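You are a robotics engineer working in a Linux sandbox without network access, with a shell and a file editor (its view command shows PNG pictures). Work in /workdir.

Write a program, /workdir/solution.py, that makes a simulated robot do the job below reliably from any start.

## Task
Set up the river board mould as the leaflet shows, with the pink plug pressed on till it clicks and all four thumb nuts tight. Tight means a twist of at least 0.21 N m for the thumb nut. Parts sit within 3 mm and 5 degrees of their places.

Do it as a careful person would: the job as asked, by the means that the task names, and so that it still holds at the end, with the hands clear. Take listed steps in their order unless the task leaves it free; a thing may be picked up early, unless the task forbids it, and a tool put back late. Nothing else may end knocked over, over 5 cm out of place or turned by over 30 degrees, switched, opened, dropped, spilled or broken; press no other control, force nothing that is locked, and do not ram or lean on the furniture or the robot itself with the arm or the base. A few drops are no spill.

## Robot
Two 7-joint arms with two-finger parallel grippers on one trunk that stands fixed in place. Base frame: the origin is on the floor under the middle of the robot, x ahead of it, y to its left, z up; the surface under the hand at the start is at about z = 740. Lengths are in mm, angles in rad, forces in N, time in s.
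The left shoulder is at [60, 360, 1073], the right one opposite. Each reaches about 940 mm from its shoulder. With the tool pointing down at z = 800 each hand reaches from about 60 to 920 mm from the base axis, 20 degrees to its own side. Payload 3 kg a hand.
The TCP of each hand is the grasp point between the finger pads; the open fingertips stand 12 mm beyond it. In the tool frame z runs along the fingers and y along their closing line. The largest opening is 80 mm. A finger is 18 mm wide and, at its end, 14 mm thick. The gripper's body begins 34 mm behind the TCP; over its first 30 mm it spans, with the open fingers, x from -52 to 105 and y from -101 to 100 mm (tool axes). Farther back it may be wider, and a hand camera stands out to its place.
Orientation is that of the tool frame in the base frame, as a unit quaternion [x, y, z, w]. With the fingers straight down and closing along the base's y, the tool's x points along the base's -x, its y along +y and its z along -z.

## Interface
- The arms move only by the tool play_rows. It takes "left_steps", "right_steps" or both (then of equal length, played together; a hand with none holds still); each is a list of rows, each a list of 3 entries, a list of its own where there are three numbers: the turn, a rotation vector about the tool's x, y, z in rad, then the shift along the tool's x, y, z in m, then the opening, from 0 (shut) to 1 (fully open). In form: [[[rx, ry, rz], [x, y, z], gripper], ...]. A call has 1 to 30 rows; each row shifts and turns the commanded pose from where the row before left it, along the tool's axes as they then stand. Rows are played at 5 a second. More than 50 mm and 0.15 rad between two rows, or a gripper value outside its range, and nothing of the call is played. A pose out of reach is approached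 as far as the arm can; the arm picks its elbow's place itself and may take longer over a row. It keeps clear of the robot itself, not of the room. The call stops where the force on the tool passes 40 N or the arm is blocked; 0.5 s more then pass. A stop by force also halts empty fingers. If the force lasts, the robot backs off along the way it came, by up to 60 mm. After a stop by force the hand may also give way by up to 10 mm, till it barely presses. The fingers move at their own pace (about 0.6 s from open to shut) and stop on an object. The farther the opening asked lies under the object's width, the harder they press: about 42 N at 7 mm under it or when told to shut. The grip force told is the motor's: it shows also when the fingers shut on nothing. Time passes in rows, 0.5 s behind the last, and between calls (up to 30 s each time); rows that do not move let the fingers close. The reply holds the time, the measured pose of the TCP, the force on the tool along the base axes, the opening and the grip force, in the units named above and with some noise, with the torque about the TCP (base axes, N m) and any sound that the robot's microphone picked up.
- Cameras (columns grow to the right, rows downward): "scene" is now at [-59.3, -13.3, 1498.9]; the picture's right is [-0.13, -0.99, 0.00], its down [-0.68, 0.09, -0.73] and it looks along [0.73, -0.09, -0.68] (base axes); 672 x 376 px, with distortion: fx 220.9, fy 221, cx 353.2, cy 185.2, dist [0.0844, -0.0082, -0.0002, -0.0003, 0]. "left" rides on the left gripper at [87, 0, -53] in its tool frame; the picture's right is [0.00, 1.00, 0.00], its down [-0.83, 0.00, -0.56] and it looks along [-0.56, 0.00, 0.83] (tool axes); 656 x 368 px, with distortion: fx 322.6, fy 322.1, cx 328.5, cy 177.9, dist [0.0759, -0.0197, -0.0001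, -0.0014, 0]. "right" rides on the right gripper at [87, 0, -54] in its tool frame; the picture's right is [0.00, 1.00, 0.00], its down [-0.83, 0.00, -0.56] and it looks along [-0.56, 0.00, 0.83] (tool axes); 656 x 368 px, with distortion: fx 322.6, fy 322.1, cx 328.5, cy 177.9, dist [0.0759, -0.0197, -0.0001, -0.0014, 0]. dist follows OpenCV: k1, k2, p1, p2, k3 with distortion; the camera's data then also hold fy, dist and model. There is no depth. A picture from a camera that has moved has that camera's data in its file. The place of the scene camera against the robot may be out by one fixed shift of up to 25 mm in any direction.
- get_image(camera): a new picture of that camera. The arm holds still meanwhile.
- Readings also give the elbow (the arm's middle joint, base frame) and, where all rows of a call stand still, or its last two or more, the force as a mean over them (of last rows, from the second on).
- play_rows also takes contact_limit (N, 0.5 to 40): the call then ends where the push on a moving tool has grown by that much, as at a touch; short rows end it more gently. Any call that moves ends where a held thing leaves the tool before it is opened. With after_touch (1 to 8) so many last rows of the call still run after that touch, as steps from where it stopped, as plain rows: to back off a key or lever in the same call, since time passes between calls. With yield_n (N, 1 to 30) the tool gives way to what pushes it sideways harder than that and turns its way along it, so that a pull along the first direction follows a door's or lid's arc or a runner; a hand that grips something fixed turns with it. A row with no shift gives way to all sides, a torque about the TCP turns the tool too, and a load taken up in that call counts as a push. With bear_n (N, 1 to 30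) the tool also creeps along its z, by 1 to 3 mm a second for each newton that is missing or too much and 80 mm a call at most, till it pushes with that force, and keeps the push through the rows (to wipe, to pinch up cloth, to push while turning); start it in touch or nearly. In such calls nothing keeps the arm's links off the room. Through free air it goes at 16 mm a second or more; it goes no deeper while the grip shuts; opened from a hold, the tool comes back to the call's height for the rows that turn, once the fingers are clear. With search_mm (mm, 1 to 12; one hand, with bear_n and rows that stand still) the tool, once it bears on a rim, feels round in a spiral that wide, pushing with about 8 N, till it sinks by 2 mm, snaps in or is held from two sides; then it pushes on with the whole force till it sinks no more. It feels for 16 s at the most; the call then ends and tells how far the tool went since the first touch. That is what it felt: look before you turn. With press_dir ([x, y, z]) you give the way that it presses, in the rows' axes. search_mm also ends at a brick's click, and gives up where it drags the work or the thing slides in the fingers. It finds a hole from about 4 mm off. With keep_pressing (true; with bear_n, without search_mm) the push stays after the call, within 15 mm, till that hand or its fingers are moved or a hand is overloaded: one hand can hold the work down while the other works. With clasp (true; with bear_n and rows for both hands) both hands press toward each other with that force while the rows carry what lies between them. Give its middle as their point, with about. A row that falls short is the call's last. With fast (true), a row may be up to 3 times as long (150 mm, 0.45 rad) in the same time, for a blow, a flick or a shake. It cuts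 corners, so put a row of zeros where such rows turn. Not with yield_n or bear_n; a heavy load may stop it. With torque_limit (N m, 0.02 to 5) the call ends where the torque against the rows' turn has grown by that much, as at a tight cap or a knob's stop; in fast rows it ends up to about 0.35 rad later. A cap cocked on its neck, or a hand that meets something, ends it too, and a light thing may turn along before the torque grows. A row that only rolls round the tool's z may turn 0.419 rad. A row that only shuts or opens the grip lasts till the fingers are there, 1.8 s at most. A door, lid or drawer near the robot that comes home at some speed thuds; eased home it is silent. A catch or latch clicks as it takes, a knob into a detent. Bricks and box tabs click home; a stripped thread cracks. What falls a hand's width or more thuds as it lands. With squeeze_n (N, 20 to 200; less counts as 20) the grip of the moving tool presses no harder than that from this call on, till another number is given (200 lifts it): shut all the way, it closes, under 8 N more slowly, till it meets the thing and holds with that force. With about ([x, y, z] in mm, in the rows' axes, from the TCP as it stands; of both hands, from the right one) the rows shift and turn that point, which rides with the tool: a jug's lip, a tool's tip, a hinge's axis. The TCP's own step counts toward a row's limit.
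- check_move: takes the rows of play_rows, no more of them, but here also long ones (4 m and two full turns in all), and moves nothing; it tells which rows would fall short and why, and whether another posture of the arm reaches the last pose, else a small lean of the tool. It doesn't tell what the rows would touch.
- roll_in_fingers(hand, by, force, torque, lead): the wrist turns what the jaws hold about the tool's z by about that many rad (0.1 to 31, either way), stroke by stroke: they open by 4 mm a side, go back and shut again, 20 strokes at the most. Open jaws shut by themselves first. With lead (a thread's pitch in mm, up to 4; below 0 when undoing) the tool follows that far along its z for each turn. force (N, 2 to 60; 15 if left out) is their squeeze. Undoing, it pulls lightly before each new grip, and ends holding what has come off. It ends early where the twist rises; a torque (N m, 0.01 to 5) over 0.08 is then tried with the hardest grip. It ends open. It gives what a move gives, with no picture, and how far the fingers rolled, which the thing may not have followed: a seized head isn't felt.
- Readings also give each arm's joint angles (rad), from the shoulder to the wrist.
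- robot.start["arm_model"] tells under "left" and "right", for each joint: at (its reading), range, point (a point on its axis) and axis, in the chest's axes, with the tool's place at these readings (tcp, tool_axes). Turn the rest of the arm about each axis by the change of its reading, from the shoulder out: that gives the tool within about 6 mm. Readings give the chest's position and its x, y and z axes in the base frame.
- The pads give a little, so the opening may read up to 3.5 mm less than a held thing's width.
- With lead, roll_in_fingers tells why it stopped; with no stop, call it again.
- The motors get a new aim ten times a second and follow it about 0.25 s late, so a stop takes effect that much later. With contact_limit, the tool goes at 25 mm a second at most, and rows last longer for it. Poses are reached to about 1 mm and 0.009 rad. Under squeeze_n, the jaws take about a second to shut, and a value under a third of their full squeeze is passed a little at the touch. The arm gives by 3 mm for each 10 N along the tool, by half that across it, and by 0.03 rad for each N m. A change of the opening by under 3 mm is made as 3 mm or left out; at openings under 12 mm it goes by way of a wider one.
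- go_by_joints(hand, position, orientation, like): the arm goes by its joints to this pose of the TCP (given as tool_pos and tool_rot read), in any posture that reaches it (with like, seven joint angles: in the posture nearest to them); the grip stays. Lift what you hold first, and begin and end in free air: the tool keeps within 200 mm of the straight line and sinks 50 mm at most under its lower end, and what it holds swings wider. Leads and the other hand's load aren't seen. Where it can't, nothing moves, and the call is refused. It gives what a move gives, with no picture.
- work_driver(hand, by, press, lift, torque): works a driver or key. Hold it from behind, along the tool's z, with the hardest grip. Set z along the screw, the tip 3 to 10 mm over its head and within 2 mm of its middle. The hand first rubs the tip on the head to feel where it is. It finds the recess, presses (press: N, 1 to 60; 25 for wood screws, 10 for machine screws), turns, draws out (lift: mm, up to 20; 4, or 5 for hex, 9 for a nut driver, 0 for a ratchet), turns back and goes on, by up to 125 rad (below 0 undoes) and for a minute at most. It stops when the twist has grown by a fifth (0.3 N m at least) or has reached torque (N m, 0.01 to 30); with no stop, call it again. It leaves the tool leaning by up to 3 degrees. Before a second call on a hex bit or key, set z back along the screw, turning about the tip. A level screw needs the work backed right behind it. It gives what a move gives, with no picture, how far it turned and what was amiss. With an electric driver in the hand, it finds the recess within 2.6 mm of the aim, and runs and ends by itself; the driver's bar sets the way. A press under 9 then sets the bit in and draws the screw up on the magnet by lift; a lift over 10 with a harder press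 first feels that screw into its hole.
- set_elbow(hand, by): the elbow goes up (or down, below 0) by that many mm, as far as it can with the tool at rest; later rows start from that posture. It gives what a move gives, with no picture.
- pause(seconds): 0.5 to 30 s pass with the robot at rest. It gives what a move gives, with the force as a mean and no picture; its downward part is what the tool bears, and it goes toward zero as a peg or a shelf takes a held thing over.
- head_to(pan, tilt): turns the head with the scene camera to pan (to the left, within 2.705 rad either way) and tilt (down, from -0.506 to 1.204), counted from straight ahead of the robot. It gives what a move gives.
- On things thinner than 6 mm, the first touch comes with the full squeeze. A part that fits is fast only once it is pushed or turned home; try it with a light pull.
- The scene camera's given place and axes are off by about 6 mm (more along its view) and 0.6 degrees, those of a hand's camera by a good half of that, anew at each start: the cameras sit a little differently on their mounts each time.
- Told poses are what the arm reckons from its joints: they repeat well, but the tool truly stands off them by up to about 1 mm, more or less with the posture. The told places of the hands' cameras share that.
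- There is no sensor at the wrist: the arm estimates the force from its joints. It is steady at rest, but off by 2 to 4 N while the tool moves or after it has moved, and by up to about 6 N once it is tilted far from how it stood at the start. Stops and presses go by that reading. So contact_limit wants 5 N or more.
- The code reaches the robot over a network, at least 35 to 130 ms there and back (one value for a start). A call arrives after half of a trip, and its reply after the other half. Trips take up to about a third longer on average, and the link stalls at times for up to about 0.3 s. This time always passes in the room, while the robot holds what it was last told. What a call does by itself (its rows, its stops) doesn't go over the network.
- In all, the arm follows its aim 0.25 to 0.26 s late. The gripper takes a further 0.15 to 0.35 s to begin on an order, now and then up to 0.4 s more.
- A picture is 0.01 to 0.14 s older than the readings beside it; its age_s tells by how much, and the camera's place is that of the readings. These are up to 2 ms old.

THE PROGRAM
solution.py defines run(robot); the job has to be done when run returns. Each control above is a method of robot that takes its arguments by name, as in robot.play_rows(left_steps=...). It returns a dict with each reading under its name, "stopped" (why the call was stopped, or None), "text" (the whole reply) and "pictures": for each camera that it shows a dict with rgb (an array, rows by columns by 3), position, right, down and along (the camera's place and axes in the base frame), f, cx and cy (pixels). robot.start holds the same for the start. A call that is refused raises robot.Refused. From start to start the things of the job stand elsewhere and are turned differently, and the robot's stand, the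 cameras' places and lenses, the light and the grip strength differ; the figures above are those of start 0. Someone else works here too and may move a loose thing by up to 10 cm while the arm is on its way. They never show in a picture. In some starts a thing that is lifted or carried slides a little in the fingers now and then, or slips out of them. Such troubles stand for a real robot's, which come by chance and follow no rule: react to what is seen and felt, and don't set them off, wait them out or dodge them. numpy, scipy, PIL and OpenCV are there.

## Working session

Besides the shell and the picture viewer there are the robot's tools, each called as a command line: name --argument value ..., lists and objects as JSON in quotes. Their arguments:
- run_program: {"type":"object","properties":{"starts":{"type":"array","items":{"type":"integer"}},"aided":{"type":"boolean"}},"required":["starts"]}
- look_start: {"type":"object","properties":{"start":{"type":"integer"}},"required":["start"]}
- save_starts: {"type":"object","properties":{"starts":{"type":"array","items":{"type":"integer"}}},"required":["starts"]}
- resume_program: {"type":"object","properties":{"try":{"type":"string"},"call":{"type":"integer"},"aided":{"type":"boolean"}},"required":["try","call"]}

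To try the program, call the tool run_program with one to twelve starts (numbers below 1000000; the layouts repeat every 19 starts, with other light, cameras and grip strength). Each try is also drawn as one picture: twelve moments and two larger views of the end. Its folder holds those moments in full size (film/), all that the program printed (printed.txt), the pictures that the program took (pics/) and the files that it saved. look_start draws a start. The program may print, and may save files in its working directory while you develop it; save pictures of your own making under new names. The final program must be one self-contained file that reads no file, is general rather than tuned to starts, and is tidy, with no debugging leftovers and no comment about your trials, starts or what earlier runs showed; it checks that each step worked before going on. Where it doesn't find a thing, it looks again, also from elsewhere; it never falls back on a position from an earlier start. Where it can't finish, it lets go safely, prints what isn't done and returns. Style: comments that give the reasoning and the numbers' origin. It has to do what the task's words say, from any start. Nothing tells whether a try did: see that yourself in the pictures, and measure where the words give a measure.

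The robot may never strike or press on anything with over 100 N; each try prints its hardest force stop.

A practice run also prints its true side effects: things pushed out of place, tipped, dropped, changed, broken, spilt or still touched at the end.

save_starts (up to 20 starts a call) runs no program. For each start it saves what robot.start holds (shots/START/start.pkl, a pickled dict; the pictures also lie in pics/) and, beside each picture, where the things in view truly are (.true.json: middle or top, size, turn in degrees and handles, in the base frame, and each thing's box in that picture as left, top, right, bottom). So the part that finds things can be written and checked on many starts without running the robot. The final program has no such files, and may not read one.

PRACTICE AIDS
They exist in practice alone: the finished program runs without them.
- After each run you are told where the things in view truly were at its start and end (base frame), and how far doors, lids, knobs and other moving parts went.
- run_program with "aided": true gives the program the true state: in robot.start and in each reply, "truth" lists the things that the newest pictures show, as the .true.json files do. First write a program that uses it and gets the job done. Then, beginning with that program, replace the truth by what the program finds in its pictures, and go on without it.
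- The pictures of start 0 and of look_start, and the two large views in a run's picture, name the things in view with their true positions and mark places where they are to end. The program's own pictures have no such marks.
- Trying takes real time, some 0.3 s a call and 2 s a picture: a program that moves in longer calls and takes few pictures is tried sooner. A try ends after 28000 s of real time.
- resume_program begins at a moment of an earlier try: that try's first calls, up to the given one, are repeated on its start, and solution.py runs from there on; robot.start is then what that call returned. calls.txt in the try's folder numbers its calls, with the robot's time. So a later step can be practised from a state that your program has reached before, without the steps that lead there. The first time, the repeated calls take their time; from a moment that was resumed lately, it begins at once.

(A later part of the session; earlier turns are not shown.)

```bash
cd /workdir; for s in 44 45; do sed -n '69p;80,90p' runs/031_start$s/log.txt | grep -v genexpr | sed 's/  */ /g; s/J \[[^]]*\]//' | cut -c1-150; done; echo; sed -n '722,830p' runs/031_start42/log.txt | grep "^#\|fit\|contact" | grep -v genexpr | sed 's/  */ /g; s/J \[[^]]*\]//; s/stic.*//' | cut -c1-150
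```

```text
48 image left
# held [ 1.19 0.29 0.91 -0.14 0.29 -0.16] sup 0.97 0.98
 fit 16 find_mould mould base 2 sup 0.93 [ 1.1 0.34 0.42 0. -0. -0.15] 0.1s
55 play {left: 9} t 136.8 [ 695.9 -140.6 800.3] F [-0.3 1.8 0.1]  gap 41.0 35.1 
56 image left
# held [ 1.13 0.3 0.8 -0.12 0.22 -0.14] sup 0.97 0.97
 fit 19 find_mould mould base 2 sup 0.34 [-0.02 0.01 0.65 -0.01 -0.01 0.06] 0.2s
# TROUBLE fit_part the mould is not where it was
48 image left
# held [ 0.18 0.28 0.09 0.05 0.01 -0.01] sup 0.99 0.99
 fit 16 find_mould mould base 2 sup 0.97 [ 0.52 0.45 0.64 0. -0. -0.11] 0.1s
55 play {left: 9} t 135.9 [ 686.9 -161.7 799.4] F [-0.8 2.7 -1.9]  gap 40.9 32.1 
56 image left
# held [ 0.15 0.27 0.03 0.06 -0.01 0.01] sup 0.97 0.98
 fit 19 find_mould mould base 2 sup 0.33 [ 0.06 0.04 0.88 -0.01 -0.01 -0.1 ] 0.3s
# TROUBLE fit_part the mould is not where it was

 fit 190 approach thumb nut 1 sup 0.77 [ 0.53 0.28 -0.08 -0. 0. -0. ] 0.1s
 fit 191 approach thumb nut 1 sup 0.00 [-0.59 -0.78 -0.02 0. -0. 0. ] 0.0s
# TROUBLE take the thumb nut is not where it was
# stock 19s [ 728.8 -166.46 751.77 0. 0. 1.94] {} [ 0.57 -0.57 0.54 0.02 0.35 -0.42] [-2.82 -0.35 -2.54 -0.16 -0. 0.03]
# thum[-14,431,0,0] thum[33,-392,1,0] 
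# ==== thumb nut [ 33. -392.] -> [-67. -55.] right [ 0. 0. 16.] [16.94 0. 0. ] 1300.02
 fit 192 approach thumb nut 1 sup 0.73 [ 0.32 0.19 -0.11 0. 0. 0. ] 0.1s
 fit 193 approach thumb nut 1 sup 0.80 [-0.38 -0.01 -0.18 0. 0. 0. ] 0.0s
447 play {right: 10, contact_limit: 10} t 1127.0 [ 774. -557. 772.2] F [-1.5 -0.7 -1.2]  gap 37.2 0.1 stopped in row 10 (right hand): TOUCH 
# TROUBLE take the fingers met something beside the thumb nut
# stock 22s [ 728.89 -166.24 751.77 0. 0. 1.99] {} [ 0.57 -0.57 0.54 0.02 0.35 -0.42] [-2.82 -0.35 -2.54 -0.16 -0. 0.03]
# thum[-14,431,0,0] thum[32,-392,0,0] 
# ==== thumb nut [ 32. -392.] -> [-67. -55.] right [ 0. 0. 16.] [16.99 0. -0. ] 1331.25
 fit 194 approach thumb nut 1 sup 0.69 [ 0.36 0.22 -0.12 -0. 0. 0. ] 0.0s
 fit 195 approach thumb nut 1 sup 0.80 [-0.14 0.15 -0.14 -0. 0. 0. ] 0.0s
468 play {right: 10, contact_limit: 10} t 1176.6 [ 775.1 -554.6 771.9] F [-0.7 0.7 2. ]  gap 37.5 0.0 stopped in row 9 (right hand): TOUCH 
# TROUBLE take the fingers met something beside the thumb nut
# stock 16s [ 728.71 -166.64 751.77 0. 0. 2.09] {} [ 0.57 -0.57 0.54 0.02 0.35 -0.42] [-2.82 -0.35 -2.54 -0.16 -0. 0.03]
# thum[-13,431,0,0] thum[32,-392,0,0] 
# ==== thumb nut [ 32. -392.] -> [-67. -55.] right [ 0. 0. 16.] [17.09 -0. 0. ] 1357.88
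 fit 196 approach thumb nut 1 sup 0.73 [ 0.08 0.32 -0.12 0. 0. -0. ] 0.0s
 fit 197 approach thumb nut 1 sup 0.83 [-0.03 0.05 -0.1 -0. 0. 0. ] 0.0s
489 play {right: 10, contact_limit: 10} t 1222.4 [ 775.8 -556.2 772.1] F [-0.5 0.6 2. ]  gap 37.0 0.1 stopped in row 9 (right hand): TOUCH 
# TROUBLE take the fingers met something beside the thumb nut
# stock 18s [ 728.83 -166.28 751.77 0. 0. 2.11] {} [ 0.57 -0.57 0.54 0.02 0.35 -0.42] [-2.82 -0.35 -2.54 -0.16 -0. 0.03]
# thum[-13,431,0,0] thum[32,-392,0,0] 
# ==== thumb nut [ 32. -392.] -> [-67. -55.] right [ 0. 0. 16.] [17.11 0. 0. ] 1385.7
```

```bash
cd /workdir; ls; wc -l src/*.py; cat dev/build.sh; cat src/70_job.py
```

```text
__pycache__
dev
pics
runs
shots
solution.py
src
start0
   14 src/00_head.py
  186 src/10_geometry.py
  154 src/20_parts.py
  265 src/30_vision.py
  110 src/35_search.py
  188 src/40_arm.py
  110 src/50_plan.py
  198 src/60_bench.py
  440 src/70_job.py
 1665 total
#!/bin/bash
# concatenates src/*.py (and an optional experiment file) into solution.py
cd /workdir
python3 - "$@" <<'P'
import glob,sys
parts=[open(f).read().strip('\n') for f in sorted(glob.glob('src/*.py'))+sys.argv[1:]]
open('solution.py','w').write('\n\n\n'.join(parts)+'\n')
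P
python3 -m py_compile solution.py && wc -l solution.py
(cd /tmp && python3 -c "import runpy; runpy.run_path('/workdir/solution.py')['run']" && echo imports ok); python3 -m pyflakes solution.py 2>/dev/null | head
# ---------------------------------------------------------------- the job

PITCH = 1.0                 # of the studs' M6 thread
ON_THE_MAT = (-50, 131)     # along the mould's x, the middle of a part is safely on the mat here
SAG = 0.4                   # in coming down, a hand drifts this much away from the robot
# No stud or groove guides these parts. They may lie off by so much along and, at their ends,
# across: a slab has to leave room for the walls, and a block keep half of its 3 mm for the bar,
# which shifts it a little.
LEEWAY = {WALNUT: (1.7, 1.5), MAPLE: (1.7, 1.5), BLOCK: (1.5, 1.5)}
TIGHT = 0.3                 # N m: the 0.21 asked, and a margin for the arm's rough sense of twist


class Job(Bench):
    def __init__(self, robot):
        super().__init__(robot)
        self.undone = []
        self.doubtful = True                # whether things have to be looked for

    def raised(self, tool):
        return shift(0, 0, max(self.mat + CARRY - tool[2, 3], 0)) @ tool

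    def rise(self, arm, slowly):
        """Goes straight up to the carrying height, the first so many mm gently."""
        clear = shift(0, 0, slowly) @ arm.aim
        top = self.raised(clear)
        poses = arm.line(arm.aim, clear, 8) + arm.line(clear, top, 20)
        stopped = arm.play(poses + [top] * SETTLE_ROWS)
        if stopped:
            raise Trouble(f"the {arm.name} hand could not rise: {stopped}")

    # -- taking

    def lose(self, thing, what_happened):
        """Forgets where a thing seemed to lie, so that the next look has to find it anew."""
        self.loose.remove(thing)
        raise Trouble(f"{what_happened} {thing.kind.name}")

    def approach(self, move):
        """Looks at a loose thing from high up and from close by; returns the tool's pose on it."""
        arm, thing = move.arm, move.thing
        self.make_way(arm)
        arm.opening = move.hold.taking
        for near, doubt in (False, 4), (True, 1.5):
            tool = thing.pose @ move.grasp
            arm.move(shift(0, 0, 28) @ tool if near else self.raised(tool))
            fit = Fit([thing], [arm.look()], self.around(), lying(thing.kind, doubt, 1))
            if not plain(fit, thing.kind):
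                raise Trouble(f"the {thing.kind.name} is not where it was")
            thing.pose = move.origin = fit.pose
        return thing.pose @ move.grasp

    def take(self, move):
        """Grips a loose thing and lifts it."""
        arm, tool = move.arm, self.approach(move)
        if arm.glide(tool, step=4, contact_limit=10):
            if arm.tool[2, 3] > tool[2, 3] + 1.5:
                self.lose(move.thing, "the fingers met something beside the")
            arm.aim = shift(0, 0, 0.5) @ arm.tool
        arm.grip(0)
        if not move.hold.holding(arm.gap):
            self.lose(move.thing, "the fingers missed the")
        # The pads centre and square it; only its place between them is as it was seen.
        miss = to_twist(inverse(arm.tool) @ tool)
        move.held = from_twist(miss * [1, 0, 1, 0, 1, 0]) @ inverse(move.grasp)
        arm.load = move
        self.rise(arm, 40)
        self.see_in_hand(move, arm.look())

    def see_in_hand(self, move, view):
        """Corrects where the thing sits in the fingers.

        It may have slid or swivelled between the pads. One picture tells depth poorly, so that is
        believed only where it explains clearly more of the edges than a thing that sits still.
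        """
        arm, kind = move.arm, move.thing.kind
        model = Thing(SQUEEZED_PLUG if kind is PLUG else kind, arm.tool @ move.held)
        units = np.array([1, 1, 1, DEG, DEG, DEG if kind.period else 1e-6])
        still, slid = (Fit([model], [view], [], units * spread, arm.tool)
                       for spread in ([0.2, 0.3, 0.2, 0.3, 0.15, 0.4], [3, 0.6, 2, 0.5, 3, 2]))
        fit = slid if slid.support > still.support + (0.12 if kind.period else 0.3) else still
        move.thing.pose, move.held = fit.pose, inverse(arm.tool) @ fit.pose

    # -- placing

    def find_mould(self, views, near):
        """Moves the mould to where some views show it, judged near one pose on it."""
        near = shift(*near[:3, 3])
        spread = [1.5, 1.5, 0.5, 0.03 * DEG, 0.03 * DEG, 0.4 * DEG]
        fit = Fit(self.mould, views, self.around(), spread, near)
        if fit.support < (0.55 if len(views) == 1 else 0.35):
            raise Trouble("the mould is not where it was")
        self.move_mould(near @ level(*fit.twist[:2], 0, fit.twist[5]) @ inverse(near))
        return fit

    def sight(self, move, tool):
        """A pose near the tool's from which the held thing hides least of the base."""
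        def doubt(offset):
            trial = copy.copy(move.arm.view)
            trial.tool = self.raised(tool @ shift(*offset, 0))
            hiding = self.around(move.thing) + [Thing(move.thing.kind, trial.tool @ move.held)]
            if move.arm.strain(trial.tool) >= 1:
                return np.inf
            rate = Profiles(trial, self.mould[0], hiding, 1).twist_rate(tool @ move.held)
            weights = np.array([1, 1, 0, 0, 0, norm(move.thing.kind.size[:2]) ** 2 / 4])
            prior = np.diag(np.array([2, 2, 0.5, 1e-3, 1e-3, 0.01]) ** -2)
            return weights @ np.diag(inverse(rate.T @ rate + prior))

        offsets = itertools.product((0, 35), (-50, 0, 50))
        return self.raised(tool @ shift(*min(offsets, key=doubt), 0))

    def in_grooves(self, goal, fit):
        """An end wall's goal, moved to where the long walls' grooves are; these walls have play."""
        ends = [min(carry(where, [[x, 7, 0] for x in (GROOVE, -GROOVE)]),
                    key=lambda end: norm(end - goal[:3, 3]))
                for thing, where in zip(self.mould, fit.poses) if thing.kind is LONG_WALL]
        x, y, _ = ends[1] - ends[0]
        return (shift(*np.mean(ends, axis=0)[:2] - goal[:2, 3], 0) @ goal
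                @ turn(0, 0, wrap(np.arctan2(y, x) - yaw_of(goal), np.pi)))

    def aim_at(self, move, rise):
        """Brings the held thing just over its seat; returns the tool pose that puts it there.

        The last look shows both in one picture, so that the arm's own errors drop out.
        """
        arm, seat, views = move.arm, move.seat, []
        for near in (False, True):
            tool = self.frame @ seat @ inverse(move.held)
            if near:
                arm.move(self.raised(tool), shift(0, 0, rise + 9) @ tool)
            else:
                arm.move(self.raised(arm.aim), self.sight(move, tool))
            views.append(arm.look())
            self.see_in_hand(move, views[-1])
            fit = self.find_mould(views, self.frame @ seat)
        goal = self.frame @ seat
        if move.thing.kind is END_WALL:
            goal = self.in_grooves(goal, fit)
        return goal @ inverse(move.held)

    def lower(self, arm, tool, rise, ledges, enough, beyond):
        """Lowers the hand to a pose and a little beyond, and tells whether it came low enough.

        It wiggles over each ledge, and wherever else the part catches. A part that stops just
        short is pressed: it may touch with one end, and then rights itself in the fingers.
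        """
        def height():
            return arm.tool[2, 3] - tool[2, 3]

        arm.move(shift(0, 0, rise + 3.5) @ tool, exact=True)
        while True:
            stop = max([ledge + 1 for ledge in ledges if ledge < height()], default=-beyond)
            arm.glide(shift(0, 0, stop) @ tool, step=1.5, settle=1, contact_limit=8)
            before = height()
            if before > enough:
                arm.wiggle(4)
            if height() <= enough or height() > before - 2.3:
                break
        if enough < height() < 6:
            arm.glide(shift(0, 0, -5) @ tool, step=1, contact_limit=14)
        return height() <= enough

    def leave(self, move):
        move.arm.load = None
        move.arm.grip(max(move.hold.leaving, move.arm.gap))
        self.rise(move.arm, 16)

    def set_down(self, move, goal):
        """Sets the held thing down on the bench."""
        tool = goal @ inverse(move.held)
        move.arm.move(self.raised(move.arm.aim), self.raised(tool), shift(0, 0, 12) @ tool)
        move.arm.glide(shift(0, 0, -1.5) @ tool, step=2, contact_limit=8)
        move.thing.pose = goal
        self.leave(move)

    def press_plug(self, arm, tool):
        """A push fit takes up to 30 N, and the arm gives by 0.3 mm for each N; 4.5 mm are spare."""
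        for limit in (28, 36):
            if not arm.snapped:
                arm.glide(shift(0, 0, -4.5 - 0.3 * limit) @ tool, step=1, contact_limit=limit)
        if not arm.snapped:
            raise Trouble("the plug did not click")

    def tighten(self, move):
        """Runs a nut that rests on its thread down and tightens it; tells whether it is tight.

        The hand first lets go and centres on the stud, or it would swing the mould about. A twist
        that rises before the nut can be down is a bad start: it is turned back and started again.
        """
        arm = move.arm
        arm.load = None
        tool = self.frame @ move.seat @ move.grasp
        left = arm.tool[2, 3] - (self.frame @ move.seat @ inverse(move.held))[2, 3]
        arm.grip(move.hold.leaving)
        arm.move(shift(0, 0, left) @ tool, exact=True)
        for _ in range(8):
            reply = arm.roll(31, lead=PITCH, torque=TIGHT)
            if "hold nothing" in (reply["stopped"] or ""):
                raise Trouble("the thumb nut is not on its stud")
            left -= PITCH * reply["fingers rolled"] / (2 * np.pi)
            tight = "rose to the torque" in (reply["stopped"] or "")
            if tight and left < 2.5:
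                return True
            if tight:
                left += PITCH * abs(arm.roll(-7, lead=-PITCH)["fingers rolled"]) / (2 * np.pi)
            if left < -5:
                break
        return False

    def overlook(self, arm, yaw=0.0):
        view = arm.look_at(carry(self.frame, [0, 0, SLAB_TOP]), 250, yaw, 10 * DEG)
        self.find_mould([view], self.frame)
        return view

    def lies_at(self, thing, place, view):
        """Measures where a thing has come to lie, and tells whether that is near enough its place.

        What sits on studs or in grooves only has to be there.
        """
        kind, limits = thing.kind, LEEWAY.get(thing.kind)
        spread = lying(kind, 2.5, 1.5, 0.3) if limits else lying(kind, 0.6, 0.4, 0.3)
        fit = Fit([Thing(kind, self.frame @ place)], [view], self.around(thing), spread)
        thing.pose = fit.pose
        x, y, _, _, _, yaw = abs(fit.twist)
        off = x, y + yaw * kind.size[0] / 2
        return plain(fit, kind) and (not limits or all(np.less(off, limits)))

    def fit_part(self, move, step, place):
        arm, thing, kind = move.arm, move.thing, step.kind
        move.seat = inverse(self.frame) @ shift(-SAG * (kind in LEEWAY), 0, 0) @ move.goal
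        rise, *ledges = np.array([step.entry, *step.ledges]) - move.seat[2, 3]
        self.take(move)
        arm.snapped = False
        for _ in range(3):
            tool = self.aim_at(move, rise)
            # A nut stops on its thread and the plug at its catch. A part should just touch its
            # seat: let go in the air it hops aside, and pressed it is dragged as the arm gives.
            enough = {NUT: rise - 3.5, PLUG: 4}.get(kind, 2.5)
            if self.lower(arm, tool, rise, ledges, enough, 0 if move.hold.drop else 1.6):
                break
        else:
            raise Trouble(f"the {kind.name} would not go in")
        if kind.period:
            arm.centre(self.frame @ move.seat @ inverse(move.held))
        if kind is PLUG:
            self.press_plug(arm, tool)
        if kind is NUT and not self.tighten(move):
            self.undone.append("a thumb nut is not tight")
        self.leave(move)
        thing.pose = self.frame @ place
        # The round parts were felt to go onto their pin or stud, and cannot lie elsewhere.
        if kind.period and not self.lies_at(thing, place, self.overlook(arm)):
            raise Trouble(f"the {kind.name} lies off its place")
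        self.loose.remove(thing)
        self.mould.append(thing)

    # -- choosing

    def plan(self, thing, goal, ways=None):
        """The easiest move of a thing to a goal that no loose thing lies on, or None."""
        others = self.around(thing)
        if any(other.distance(thing.shape, goal) < -0.5 for other in others if other in self.loose):
            return None
        return best_move(self.arms, thing, goal, ways or holds(thing.kind), others, self.mat)

    def plan_fitting(self, thing, goal):
        """A nut is turned about the tool's axis, so the hand that puts it on has to be upright."""
        return self.plan(thing, goal, [hold for hold in holds(thing.kind)
                                       if thing.kind is not NUT or not hold.tilt])

    def can_lift(self, thing, ways=None):
        return best_move(self.arms, thing, thing.pose, ways or holds(thing.kind),
                         self.around(thing), self.mat)

    def choose(self, kind, places):
        """A part, its place's number and its move (None if it needs more than one).

        Parts and places are paired as a whole, so that no part is left with a place out of reach.
        """
        parts = [thing for thing in self.loose if thing.kind is kind]
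        if not parts:
            raise Trouble(f"no {kind.name} is to be seen")
        goals = [self.frame @ place for place in places]
        moves = [[self.plan_fitting(thing, goal) for goal in goals] for thing in parts]
        costs = np.array([[move.cost if move else 10 for move in row] for row in moves])
        i, j = min(zip(*linear_sum_assignment(costs)), key=lambda pair: costs[pair])
        return parts[i], j, moves[i][j]

    def vacant(self, thing, spot, room):
        return all(other.distance(thing.shape, spot) > room for other in self.around(thing))

    def set_aside(self, thing, goal, ways=None):
        """Moves a thing to a free spot by the mould, from which a hand can take it to a goal."""
        options = []
        grid = itertools.product(range(*ON_THE_MAT, 30), range(-260, 261, 40), thing.kind.facings)
        for x, y, yaw in grid:
            spot = self.frame @ level(x, y, 0, yaw)
            if self.vacant(thing, spot, 10):
                with supposed(thing, spot):
                    onward = self.plan_fitting(thing, goal)
                there = onward and self.plan(thing, spot, ways)
                if there:
                    options.append((there.cost + onward.cost, there))
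        if not options:
            raise Trouble(f"there is no place to set the {thing.kind.name} down")
        move = min(options, key=lambda option: option[0])[1]
        self.take(move)
        self.set_down(move, move.goal)
        thing.pose = shift(0, 0, -move.hold.drop) @ thing.pose

    def best_drag(self, thing, near):
        """The easiest drag of one of the near things that leaves room to lift a thing, or None.

        Walls and the plug would topple. A drag is rough, so it goes 6 mm farther than it has to.
        """
        few = [hold for hold in holds(thing.kind) if hold.x % 20 == 0 or thing.kind is WASHER]
        low = [other for other in near
               if other.kind.size[2] < 25 and abs(other.pose[2, 3] - self.mat) < 3]
        options = []
        for other, way in itertools.product(low, circle(0, 0, 1, 8)):
            for length in range(12, 100, 8):
                short, spot = (shift(*way * far, 0) @ other.pose for far in (length - 6, length))
                if not self.vacant(other, spot, 4):
                    break
                with supposed(other, short):
                    lift = self.can_lift(thing, few)
                if lift and ON_THE_MAT[0] < (inverse(self.frame) @ spot)[0, 3] < ON_THE_MAT[1]:
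                    with supposed(other, spot):
                        lift = self.can_lift(thing, few)
                    drag = lift and self.plan(other, spot, touches(other.kind))
                    if drag:
                        options.append((lift.cost + drag.cost + length / 40, drag))
                        break
        return min(options, key=lambda option: option[0], default=(0, None))[1]

    def drag(self, move):
        """Bears on a thing with the shut fingers, which cling to it better than the mat does."""
        arm, tool = move.arm, self.approach(move)
        arm.glide(shift(0, 0, -HOVER - 3) @ tool, step=2, contact_limit=6)
        arm.play([arm.aim] * 4, bear_n=6)
        goal = shift(*(move.goal - move.thing.pose)[:2, 3], 0) @ arm.aim
        arm.glide(goal, step=3, settle=0, bear_n=6)
        self.rise(arm, 16)

    def make_room(self, thing, goal):
        """Frees a thing that is hemmed in: by a drag, a hold near its end or moving a neighbour."""
        gaps = {other: other.distance(thing.shape, thing.pose) for other in self.loose}
        near = sorted((other for other in gaps if gaps[other] < FAR), key=gaps.get)
        move, near_its_end = self.best_drag(thing, near), holds(thing.kind, 65)
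        if move:
            self.drag(move)
            self.survey_again()
        elif self.can_lift(thing, near_its_end):
            self.set_aside(thing, goal, near_its_end)
        else:
            neighbour = next(filter(self.can_lift, near), None)
            if neighbour is None:
                raise Trouble(f"no hand can take hold of the {thing.kind.name}")
            self.set_aside(neighbour, neighbour.pose)

    # -- the whole

    def let_go(self):
        """Puts back what a hand holds, and brings the hands up."""
        for arm in self.arms:
            move, arm.load, arm.aim = arm.load, None, arm.tool
            if move and arm.opening == 0 and move.hold.holding(arm.gap):
                self.rise(arm, 16)
                self.set_down(move, move.origin)
            elif arm.tool[2, 3] < self.mat + CARRY - 5:
                if arm.opening == 0:
                    arm.grip(arm.gap + LEAVING)
                self.rise(arm, 16)

    def persist(self, action):
        """Does one step of the job; after a trouble it lets go, looks again and tries anew."""
        for tries_left in reversed(range(7)):
            try:
                if self.doubtful:
                    self.let_go()
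                    if self.fences is None:
                        self.survey()
                    else:
                        self.survey_again()
                    self.doubtful = False
                return action()
            except Trouble as trouble:
                if not tries_left:
                    raise
                print(f"Trying again: {trouble}.")
                self.doubtful = True

    def fit_next(self, step, places):
        for _ in range(4):
            thing, number, move = self.choose(step.kind, places)
            if move:
                self.fit_part(move, step, places[number])
                del places[number]
                return
            if self.can_lift(thing):
                self.set_aside(thing, self.frame @ places[number])
            else:
                self.make_room(thing, self.frame @ places[number])
        raise Trouble(f"no hand can bring the {step.kind.name} to its place")

    def inspect(self):
        """A last look at the whole, from two sides; bars and nuts hide the blocks and washers."""
        arm = self.arms[int(self.frame[1, 3] > 0)]
        self.make_way(arm)
        views = [self.overlook(arm, yaw * DEG) for yaw in (-60, 60)]
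        for thing in self.mould[1:]:
            fit = Fit([thing], views, self.around(), lying(thing.kind, 0.8, 0.4, 0.3))
            if thing.kind not in (BLOCK, WASHER) and not plain(fit, thing.kind):
                self.undone.append(f"the {thing.kind.name} is no longer in its place")

    def work(self):
        for step in STEPS:
            places = list(step.places)
            while places:
                self.persist(lambda: self.fit_next(step, places))
        self.persist(self.inspect)

    def stand_clear(self):
        self.let_go()
        self.make_way()

    def report(self):
        placed = collections.Counter(thing.kind for thing in self.mould)
        undone = self.undone + [f"{count} x {kind.name} not put in"
                                for kind, count in (collections.Counter(NEEDED) - placed).items()]
        return "Not done: " + "; ".join(undone) + "." if undone else "The mould is set up."


def run(robot):
    job = Job(robot)
    for stage in job.work, job.stand_clear:
        try:
            stage()
        except (Trouble, robot.Refused) as trouble:
            job.undone.append(str(trouble))
    print(job.report())
```

```bash
cd /workdir; cat src/00_head.py src/10_geometry.py src/20_parts.py
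```

```text
"""Sets up the river board mould as its leaflet shows."""

import collections
import contextlib
import copy
import functools
import itertools

import cv2
import numpy as np
from numpy.linalg import inv as inverse, norm
from scipy.optimize import linear_sum_assignment
from scipy.spatial.transform import Rotation

# ---------------------------------------------------------------- geometry
# Poses are 4 x 4 matrices; lengths are in mm and angles in rad.

DEG = np.pi / 180
UP = np.array([0.0, 0.0, 1.0])
FAR = 35.0                                  # distances between bodies are told up to this


def pose(rotation=np.eye(3), position=(0, 0, 0)):
    result = np.eye(4)
    result[:3, :3], result[:3, 3] = rotation, position
    return result


def shift(x, y, z):
    return pose(position=(x, y, z))


def turn(x, y, z):
    """The pose that turns by a rotation vector."""
    return pose(cv2.Rodrigues(np.array([x, y, z], float))[0])


def level(x, y, z, yaw=0.0):
    return shift(x, y, z) @ turn(0, 0, yaw)


def from_twist(twist):
    return shift(*twist[:3]) @ turn(*twist[3:])


def to_twist(frame):
    return np.r_[frame[:3, 3], Rotation.from_matrix(frame[:3, :3]).as_rotvec()]


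def carry(frame, points):
    return np.asarray(points) @ frame[:3, :3].T + frame[:3, 3]


def yaw_of(frame):
    return np.arctan2(frame[1, 0] - frame[0, 1], frame[0, 0] + frame[1, 1])


def lean_of(frame):
    return np.arccos(np.clip(frame[2, 2], -1, 1))


def wrap(angle, period=2 * np.pi):
    return (angle + period / 2) % period - period / 2


def dot(a, b):
    return np.sum(a * b, axis=-1)


def unit(vectors):
    return vectors / np.maximum(norm(vectors, axis=-1, keepdims=True), 1e-9)


def rectangle(x0, x1, y0, y1):
    return np.array([[x0, y0], [x1, y0], [x1, y1], [x0, y1]], float)


def circle(x, y, radius, count):
    angles = np.arange(count) * 2 * np.pi / count
    return np.c_[x + radius * np.cos(angles), y + radius * np.sin(angles)]


def along(a, b, step):
    """Points about a step apart between a and b, none at the corners themselves."""
    count = max(1, round(norm(b - a) / step))
    return a + np.outer((np.arange(count) + 0.5) / count, b - a)


class Shape:
    """A rigid body: the edges that a camera sees of it, and convex solids that fill it."""

    def __init__(self):
        # An edge sample: its place and direction, the normals of its two faces, the ways
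        # across these faces, and how far the picture may differ from the model there.
        self.edges = np.zeros((0, 7, 3))
        self.rods = []                      # cylinders, whose outline depends on the view
        self.solids = []                    # (normals, offsets): inside, normals . p < offsets
        self.bounds, self.radius = None, 0  # the box (in that form) and the ball round them all
        self.skin = np.zeros((0, 3))        # points round their sides and in their middles

    def add_edge(self, points, direction, normals, ways, slack=0.0):
        rest = np.array([direction, *normals, *ways, [slack, 0, 0]], float)
        rows = [np.vstack([point, rest]) for point in points]
        self.edges = np.concatenate([self.edges, rows])

    def outline(self, polygon, z0, z1, step=3.0, bottom=True):
        """The edges of an upright prism; the polygon runs anticlockwise."""
        ring = np.c_[polygon, np.zeros(len(polygon))]
        sides = np.roll(ring, -1, axis=0) - ring
        outward = unit(np.cross(sides, UP))
        rise, width = UP * (z1 - z0), np.ptp(polygon, axis=0).min()
        for i, (start, side, out) in enumerate(zip(ring, sides, outward)):
            points = along(start, start + side, step)
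            self.add_edge(points + UP * z1, unit(side), (UP, out), (-out * width, -rise))
            if bottom:                      # the shadow under a thing blurs its lower edge
                self.add_edge(points + UP * z0, unit(side), (-UP, out), (-out * width, rise), 0.5)
            if np.cross(unit(sides[i - 1]), unit(side))[2] > 0.7:
                self.add_edge(along(start + UP * z0, start + UP * z1, step), UP,
                              (outward[i - 1], out), (-sides[i - 1], side))
        return self

    def fill(self, polygon, z0, z1, upper=None):
        """A convex solid that hides things and takes up room; it tapers to an upper polygon."""
        low, high = (np.c_[ring, np.full(len(ring), z)] for ring, z in
                     ((polygon, z0), (polygon if upper is None else upper, z1)))
        outward = unit(np.cross(np.roll(low, -1, axis=0) - low, high - low))
        self.solids.append((np.vstack([outward, UP, -UP]), np.r_[dot(outward, low), z1, -z0]))
        for ring in np.linspace(low, high, 2 + int((z1 - z0) / 6)):
            rim = [along(a, b, 6) for a, b in zip(ring, np.roll(ring, -1, axis=0))]
            self.skin = np.vstack([self.skin, ring, *rim])
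        self.skin = np.vstack([self.skin, (low + high).mean(axis=0) / 2])
        axes = np.vstack([np.eye(3), -np.eye(3)])
        self.bounds = axes, (self.skin @ axes.T).max(axis=0)
        self.radius = norm(self.skin, axis=1).max()
        return self

    def box(self, length, width, z0, z1, bottom=True):
        polygon = rectangle(-length / 2, length / 2, -width / 2, width / 2)
        return self.outline(polygon, z0, z1, bottom=bottom).fill(polygon, z0, z1)

    def rod(self, x, y, radius, z0, z1, top=True, bottom=True, slack=0.0):
        count, rise = max(12, int(3.5 * radius)), UP * (z1 - z0)
        for out in np.c_[circle(0, 0, 1, count), np.zeros(count)]:
            point, direction, across = out * radius + [x, y, 0], np.cross(UP, out), -out * radius
            if top:
                self.add_edge([point + UP * z1], direction, (UP, out), (across, -rise), slack)
            if bottom:
                self.add_edge([point + UP * z0], direction, (-UP, out), (across, rise), 0.5)
        self.rods.append((x, y, radius, z0, z1, slack))
        return self.fill(circle(x, y, radius, 12), z0, z1)

    def far_rim(self, x, y, radius, z, slack):
        """Of the end of a rod that is rounded or chamfered only the far side shows as an edge."""
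        for out in np.c_[circle(0, 0, 1, 24), np.zeros(24)]:
            self.add_edge([out * radius + [x, y, z]], np.cross(UP, out), (-out, -out),
                          (-2 * radius * out, -2 * radius * out), slack)
        return self

    def hole(self, x, y, radius, z):
        for out in np.c_[circle(0, 0, 1, 16), np.zeros(16)]:
            self.add_edge([out * radius + [x, y, z]], np.cross(out, UP), (UP, UP),
                          (2 * radius * out, -2 * radius * out))
        return self

    def seen_from(self, eye):
        """The edge samples that face an eye (given in the body's own frame)."""
        sight = unit(eye - self.edges[:, 0])
        facing = dot(self.edges[:, 2:4], sight[:, None])
        samples = [self.edges[facing.max(axis=1) > 0.03]]
        for x, y, radius, z0, z1, slack in self.rods:
            distance = np.hypot(eye[0] - x, eye[1] - y)
            for side in (-1, 1) if distance > 1.5 * radius else ():
                angle = np.arctan2(eye[1] - y, eye[0] - x) + side * np.arccos(radius / distance)
                out = np.array([np.cos(angle), np.sin(angle), 0])
                foot, toward = out * radius + [x, y, 0], side * np.cross(out, UP)
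                rest = [UP, toward, -toward, -2 * radius * out, -2 * radius * out, [slack, 0, 0]]
                samples.append([[point, *rest] for point in
                                along(foot + UP * (z0 + 0.5), foot + UP * (z1 - 0.5), 2.0)])
        return np.concatenate(samples)

    def hides(self, eye, points, margin):
        """Which points lie behind the body, grown by a margin, as seen from the eye."""
        def crossed(rays, normals, offsets):
            rate, room = rays @ normals.T, offsets + margin - normals @ eye
            cut = room / np.where(abs(rate) < 1e-9, 1e-9, rate)
            enter = np.where(rate < -1e-9, cut, 0).max(axis=1)
            return enter < np.minimum(np.where(rate > -1e-9, cut, 1).min(axis=1), 1)

        hidden = crossed(points - eye, *self.bounds)
        if hidden.any():
            rays = points[hidden] - eye
            hidden[hidden] = np.any([crossed(rays, *solid) for solid in self.solids], axis=0)
        return hidden

    def distance(self, points):
        """About how far the nearest of the points is from the body; below 0 inside it."""
        normals, offsets = self.bounds
        points = points[(points @ normals.T - offsets).max(axis=1) < FAR]
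        return min([FAR] + [(points @ normals.T - offsets).max(axis=1).min()
                            for normals, offsets in self.solids if len(points)])
# ---------------------------------------------------------------- the kit
# Sizes were measured in close pictures of the parts. A part's frame lies in the middle of its
# underside, with x along it. The mould's frame lies under the middle of its base, on the mat:
# x runs from the side marked FRONT to the back, y to the left.

PLATE, WALL_TOP, BAR_TOP, STUD_TOP = 20.0, 56.0, 66.0, 81.0     # heights over the mat
STUDS = [(x, y) for y in (55, -55) for x in (-67, 67)]
PIN = (0, -90)
PAD = 9.0                                   # half a finger's width
TIP = 12.0                                  # the fingertips stand this far beyond the TCP
# The slabs' widths, every 6 mm along them.
MAPLE_WIDTHS = [37.9, 37.4, 36.4, 35.2, 33.6, 31.9, 30.4, 29.5, 29.0, 29.4, 30.1, 31.4, 32.8,
                34.0, 35.0, 35.6, 36.0, 36.1, 36.1, 36.4, 37.0, 37.9, 39.0, 40.3, 41.4, 42.2,
                42.4, 41.9, 40.9, 39.4, 37.7, 36.1, 34.7, 33.6, 33.2, 33.0, 33.0]
WALNUT_WIDTHS = [33.2, 32.4, 31.7, 31.4, 31.6, 31.8, 31.9, 31.9, 31.7, 31.3, 30.8, 30.3, 30.3,
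                 30.7, 31.7, 33.1, 34.8, 36.7, 38.6, 39.9, 40.7, 40.8, 40.5, 39.9, 39.1, 38.4,
                 38.1, 38.0, 38.2, 38.2, 38.2, 37.9, 37.1, 35.9, 34.2, 32.5, 31.0]


def base_shape():
    """A plate on low feet. Of a stud's chamfered end only the far rim shows as a sharp edge."""
    shape = Shape().box(160, 280, 3.3, PLATE)
    for x, y in STUDS:
        shape.rod(x, y, 3, PLATE, STUD_TOP - 1, top=False, bottom=False)
        shape.far_rim(x, y, 3, STUD_TOP - 0.9, 0.15)
    return shape.rod(*PIN, 4, PLATE, PLATE + 9, top=False, bottom=False)


def long_wall_shape():
    """Its two grooves face +y."""
    near, far = 109.2, 122.8
    half = [(140, -10), (140, 10), (far, 10), (far, 4), (near, 4), (near, 10)]
    shape = Shape().outline(np.array(half + [(-x, y) for x, y in half[::-1]]), 0, 36)
    for x0, x1, y1 in (-140, 140, 4), (-140, -far, 10), (-near, near, 10), (far, 140, 10):
        shape.fill(rectangle(x0, x1, -10, y1), 0, 36)
    return shape.hole(-55, 0, 3.75, 36).hole(55, 0, 3.75, 36)


def slab_shape(widths, side):
    """Its wavy edge faces +y (side 1) or -y (side -1)."""
    x, half = np.linspace(-108, 108, len(widths)), max(widths) / 2
    wave = np.c_[x, side * (np.array(widths) - half)]
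    polygon = np.vstack([[(-108, -side * half), (108, -side * half)], wave[::-1]])
    shape = Shape().outline(polygon[::side], 0, 20)
    for i in range(0, len(x) - 1, 3):
        piece = np.array([(x[i], -side * half), (x[i + 3], -side * half), wave[i + 3], wave[i]])
        shape.fill(piece[::side], 0, 20)
    return shape


def end_wall_shape():
    """Its edges are rounded, which makes it look a little smaller and blurs them."""
    shape = Shape().outline(rectangle(-61.8, 61.8, -5.85, 5.85), 0.2, 35.8)
    shape.edges[:, 6, 0] = 0.3
    return shape.fill(rectangle(-62, 62, -6, 6), 0, 36)


def press_block_shape():
    """A bridge on two feet."""
    shape = Shape().outline(rectangle(-53, 53, -12, 12), 0, 16, bottom=False)
    for x0, x1, z0 in (-53, 53, 6), (-53, -29, 0), (29, 53, 0):
        shape.fill(rectangle(x0, x1, -12, 12), z0, 16)
    return shape


def plug_shape(squeezed):
    """Its top is rounded, so only the far rim shows. It is rubber, and narrower in a grip."""
    radius, slack = (8.6, 0.5) if squeezed else (9, 0.2)
    return Shape().rod(0, 0, radius, 0, 39.6, top=False, slack=slack).far_rim(0, 0, 8.9, 39.6, 0.2)


def nut_shape():
    """A knurled wheel on a narrow boss."""
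    shape = Shape().rod(0, 0, 13.7, 5, 16, slack=0.25).hole(0, 0, 3.1, 16)
    return shape.fill(circle(0, 0, 7, 12), 0, 5)


def finger_shape(gap, blur=0.0):
    """Both fingers in the tool frame: they are twice as thick at the roots as at the tips."""
    shape = Shape()
    for side in (-1, 1):
        root, tip = (rectangle(-half - blur, half + blur,
                               *sorted(side * (gap / 2 + y) for y in (-blur, thickness + blur)))
                     for half, thickness in ((PAD + 1.5, 28), (PAD, 14.5)))
        shape.fill(root, -34, TIP + blur, tip)
    return shape


@functools.lru_cache(maxsize=None)
def hand_shape(gap):
    """The fingers, the gripper's body, the block on its one side and the camera with its strut."""
    shape = finger_shape(gap)
    for x0, x1, half, z in ((-21, 21, 101, -34), (-52, 0, 17, -46), (72, 106, 17, -44),
                            (0, 75, 17, -60)):
        shape.fill(rectangle(x0, x1, -half, half), -85, z)
    return shape


class Kind:
    """A kind of part.

    The period is the turn after which it looks the same (0: any turn). The hue is log(red / green)
    and log(blue / green) in pictures, give or take the cast. The tips are the heights on it down
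    to which the fingertips may reach, the best one first.
    """

    def __init__(self, name, shape, period, hue=(0, 0), tips=(), cast=0.12):
        self.name, self.shape, self.period, self.tips = name, shape, period, tips
        self.hue, self.hue_spread = hue, cast + 0.25 * np.abs(hue)
        self.size = np.ptp(shape.skin, axis=0)
        self.turns = [turn(0, 0, yaw) for yaw in np.arange(0, 2 * np.pi - 1e-6, period or 15 * DEG)]
        self.facings = (0, np.pi) if period > np.pi else (0,)     # turned round, it may differ


class Thing:
    def __init__(self, kind, frame):
        self.kind, self.shape, self.pose = kind, kind.shape, frame

    def moved(self, motion):
        return Thing(self.kind, motion @ self.pose)

    def distance(self, shape, frame):
        """About how far it is from another body; below 0 where the two overlap."""
        between = inverse(self.pose) @ frame
        if norm(between[:3, 3]) > self.shape.radius + shape.radius + FAR:
            return FAR
        return min(self.shape.distance(carry(between, shape.skin)),
                   shape.distance(carry(inverse(between), self.shape.skin)))


@contextlib.contextmanager
def supposed(thing, frame):
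    """Lets a thing lie elsewhere for a while, in thought."""
    actual, thing.pose = thing.pose, frame
    yield
    thing.pose = actual


GREY, BLUE = (0.0, -0.03), (-0.56, 0.37)
WHITE = (225, 222, 215)                     # the base in a picture without a cast
BASE = Kind("mould base", base_shape(), 2 * np.pi, GREY, cast=0.3)    # sought before that is known
PLUG = Kind("plug", plug_shape(False), 0, (0.4, 0.15), (20, 25))
SQUEEZED_PLUG = Kind("plug", plug_shape(True), 0)
WALNUT = Kind("walnut slab", slab_shape(WALNUT_WIDTHS, 1), 2 * np.pi, (0.27, -0.17), (7, 9))
MAPLE = Kind("maple slab", slab_shape(MAPLE_WIDTHS, -1), 2 * np.pi, (0.18, -0.34), (7, 9))
LONG_WALL = Kind("long wall", long_wall_shape(), 2 * np.pi, BLUE, (23, 25.5))
END_WALL = Kind("end wall", end_wall_shape(), np.pi, BLUE, (23, 25.5))
BLOCK = Kind("press block", press_block_shape(), np.pi, (0.2, -1.4), (4, 6))
BAR = Kind("clamp bar", Shape().box(164, 24, 0, 10).hole(-67, 0, 4, 10).hole(67, 0, 4, 10),
           np.pi, GREY, (2, 4))
WASHER = Kind("washer", Shape().rod(0, 0, 9, 0, 3).hole(0, 0, 3.3, 3), 0, (0.08, -0.13), (-3, 0.4))
NUT = Kind("thumb nut", nut_shape(), 0, GREY, (4, 6))
STICK = Kind("stick", Shape().box(36, 8, 0, 8), np.pi, (0.25, -0.4))
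FENCE = Kind("fence", Shape().fill(rectangle(0, 20, -600, 600), 0, 200), 0)
```

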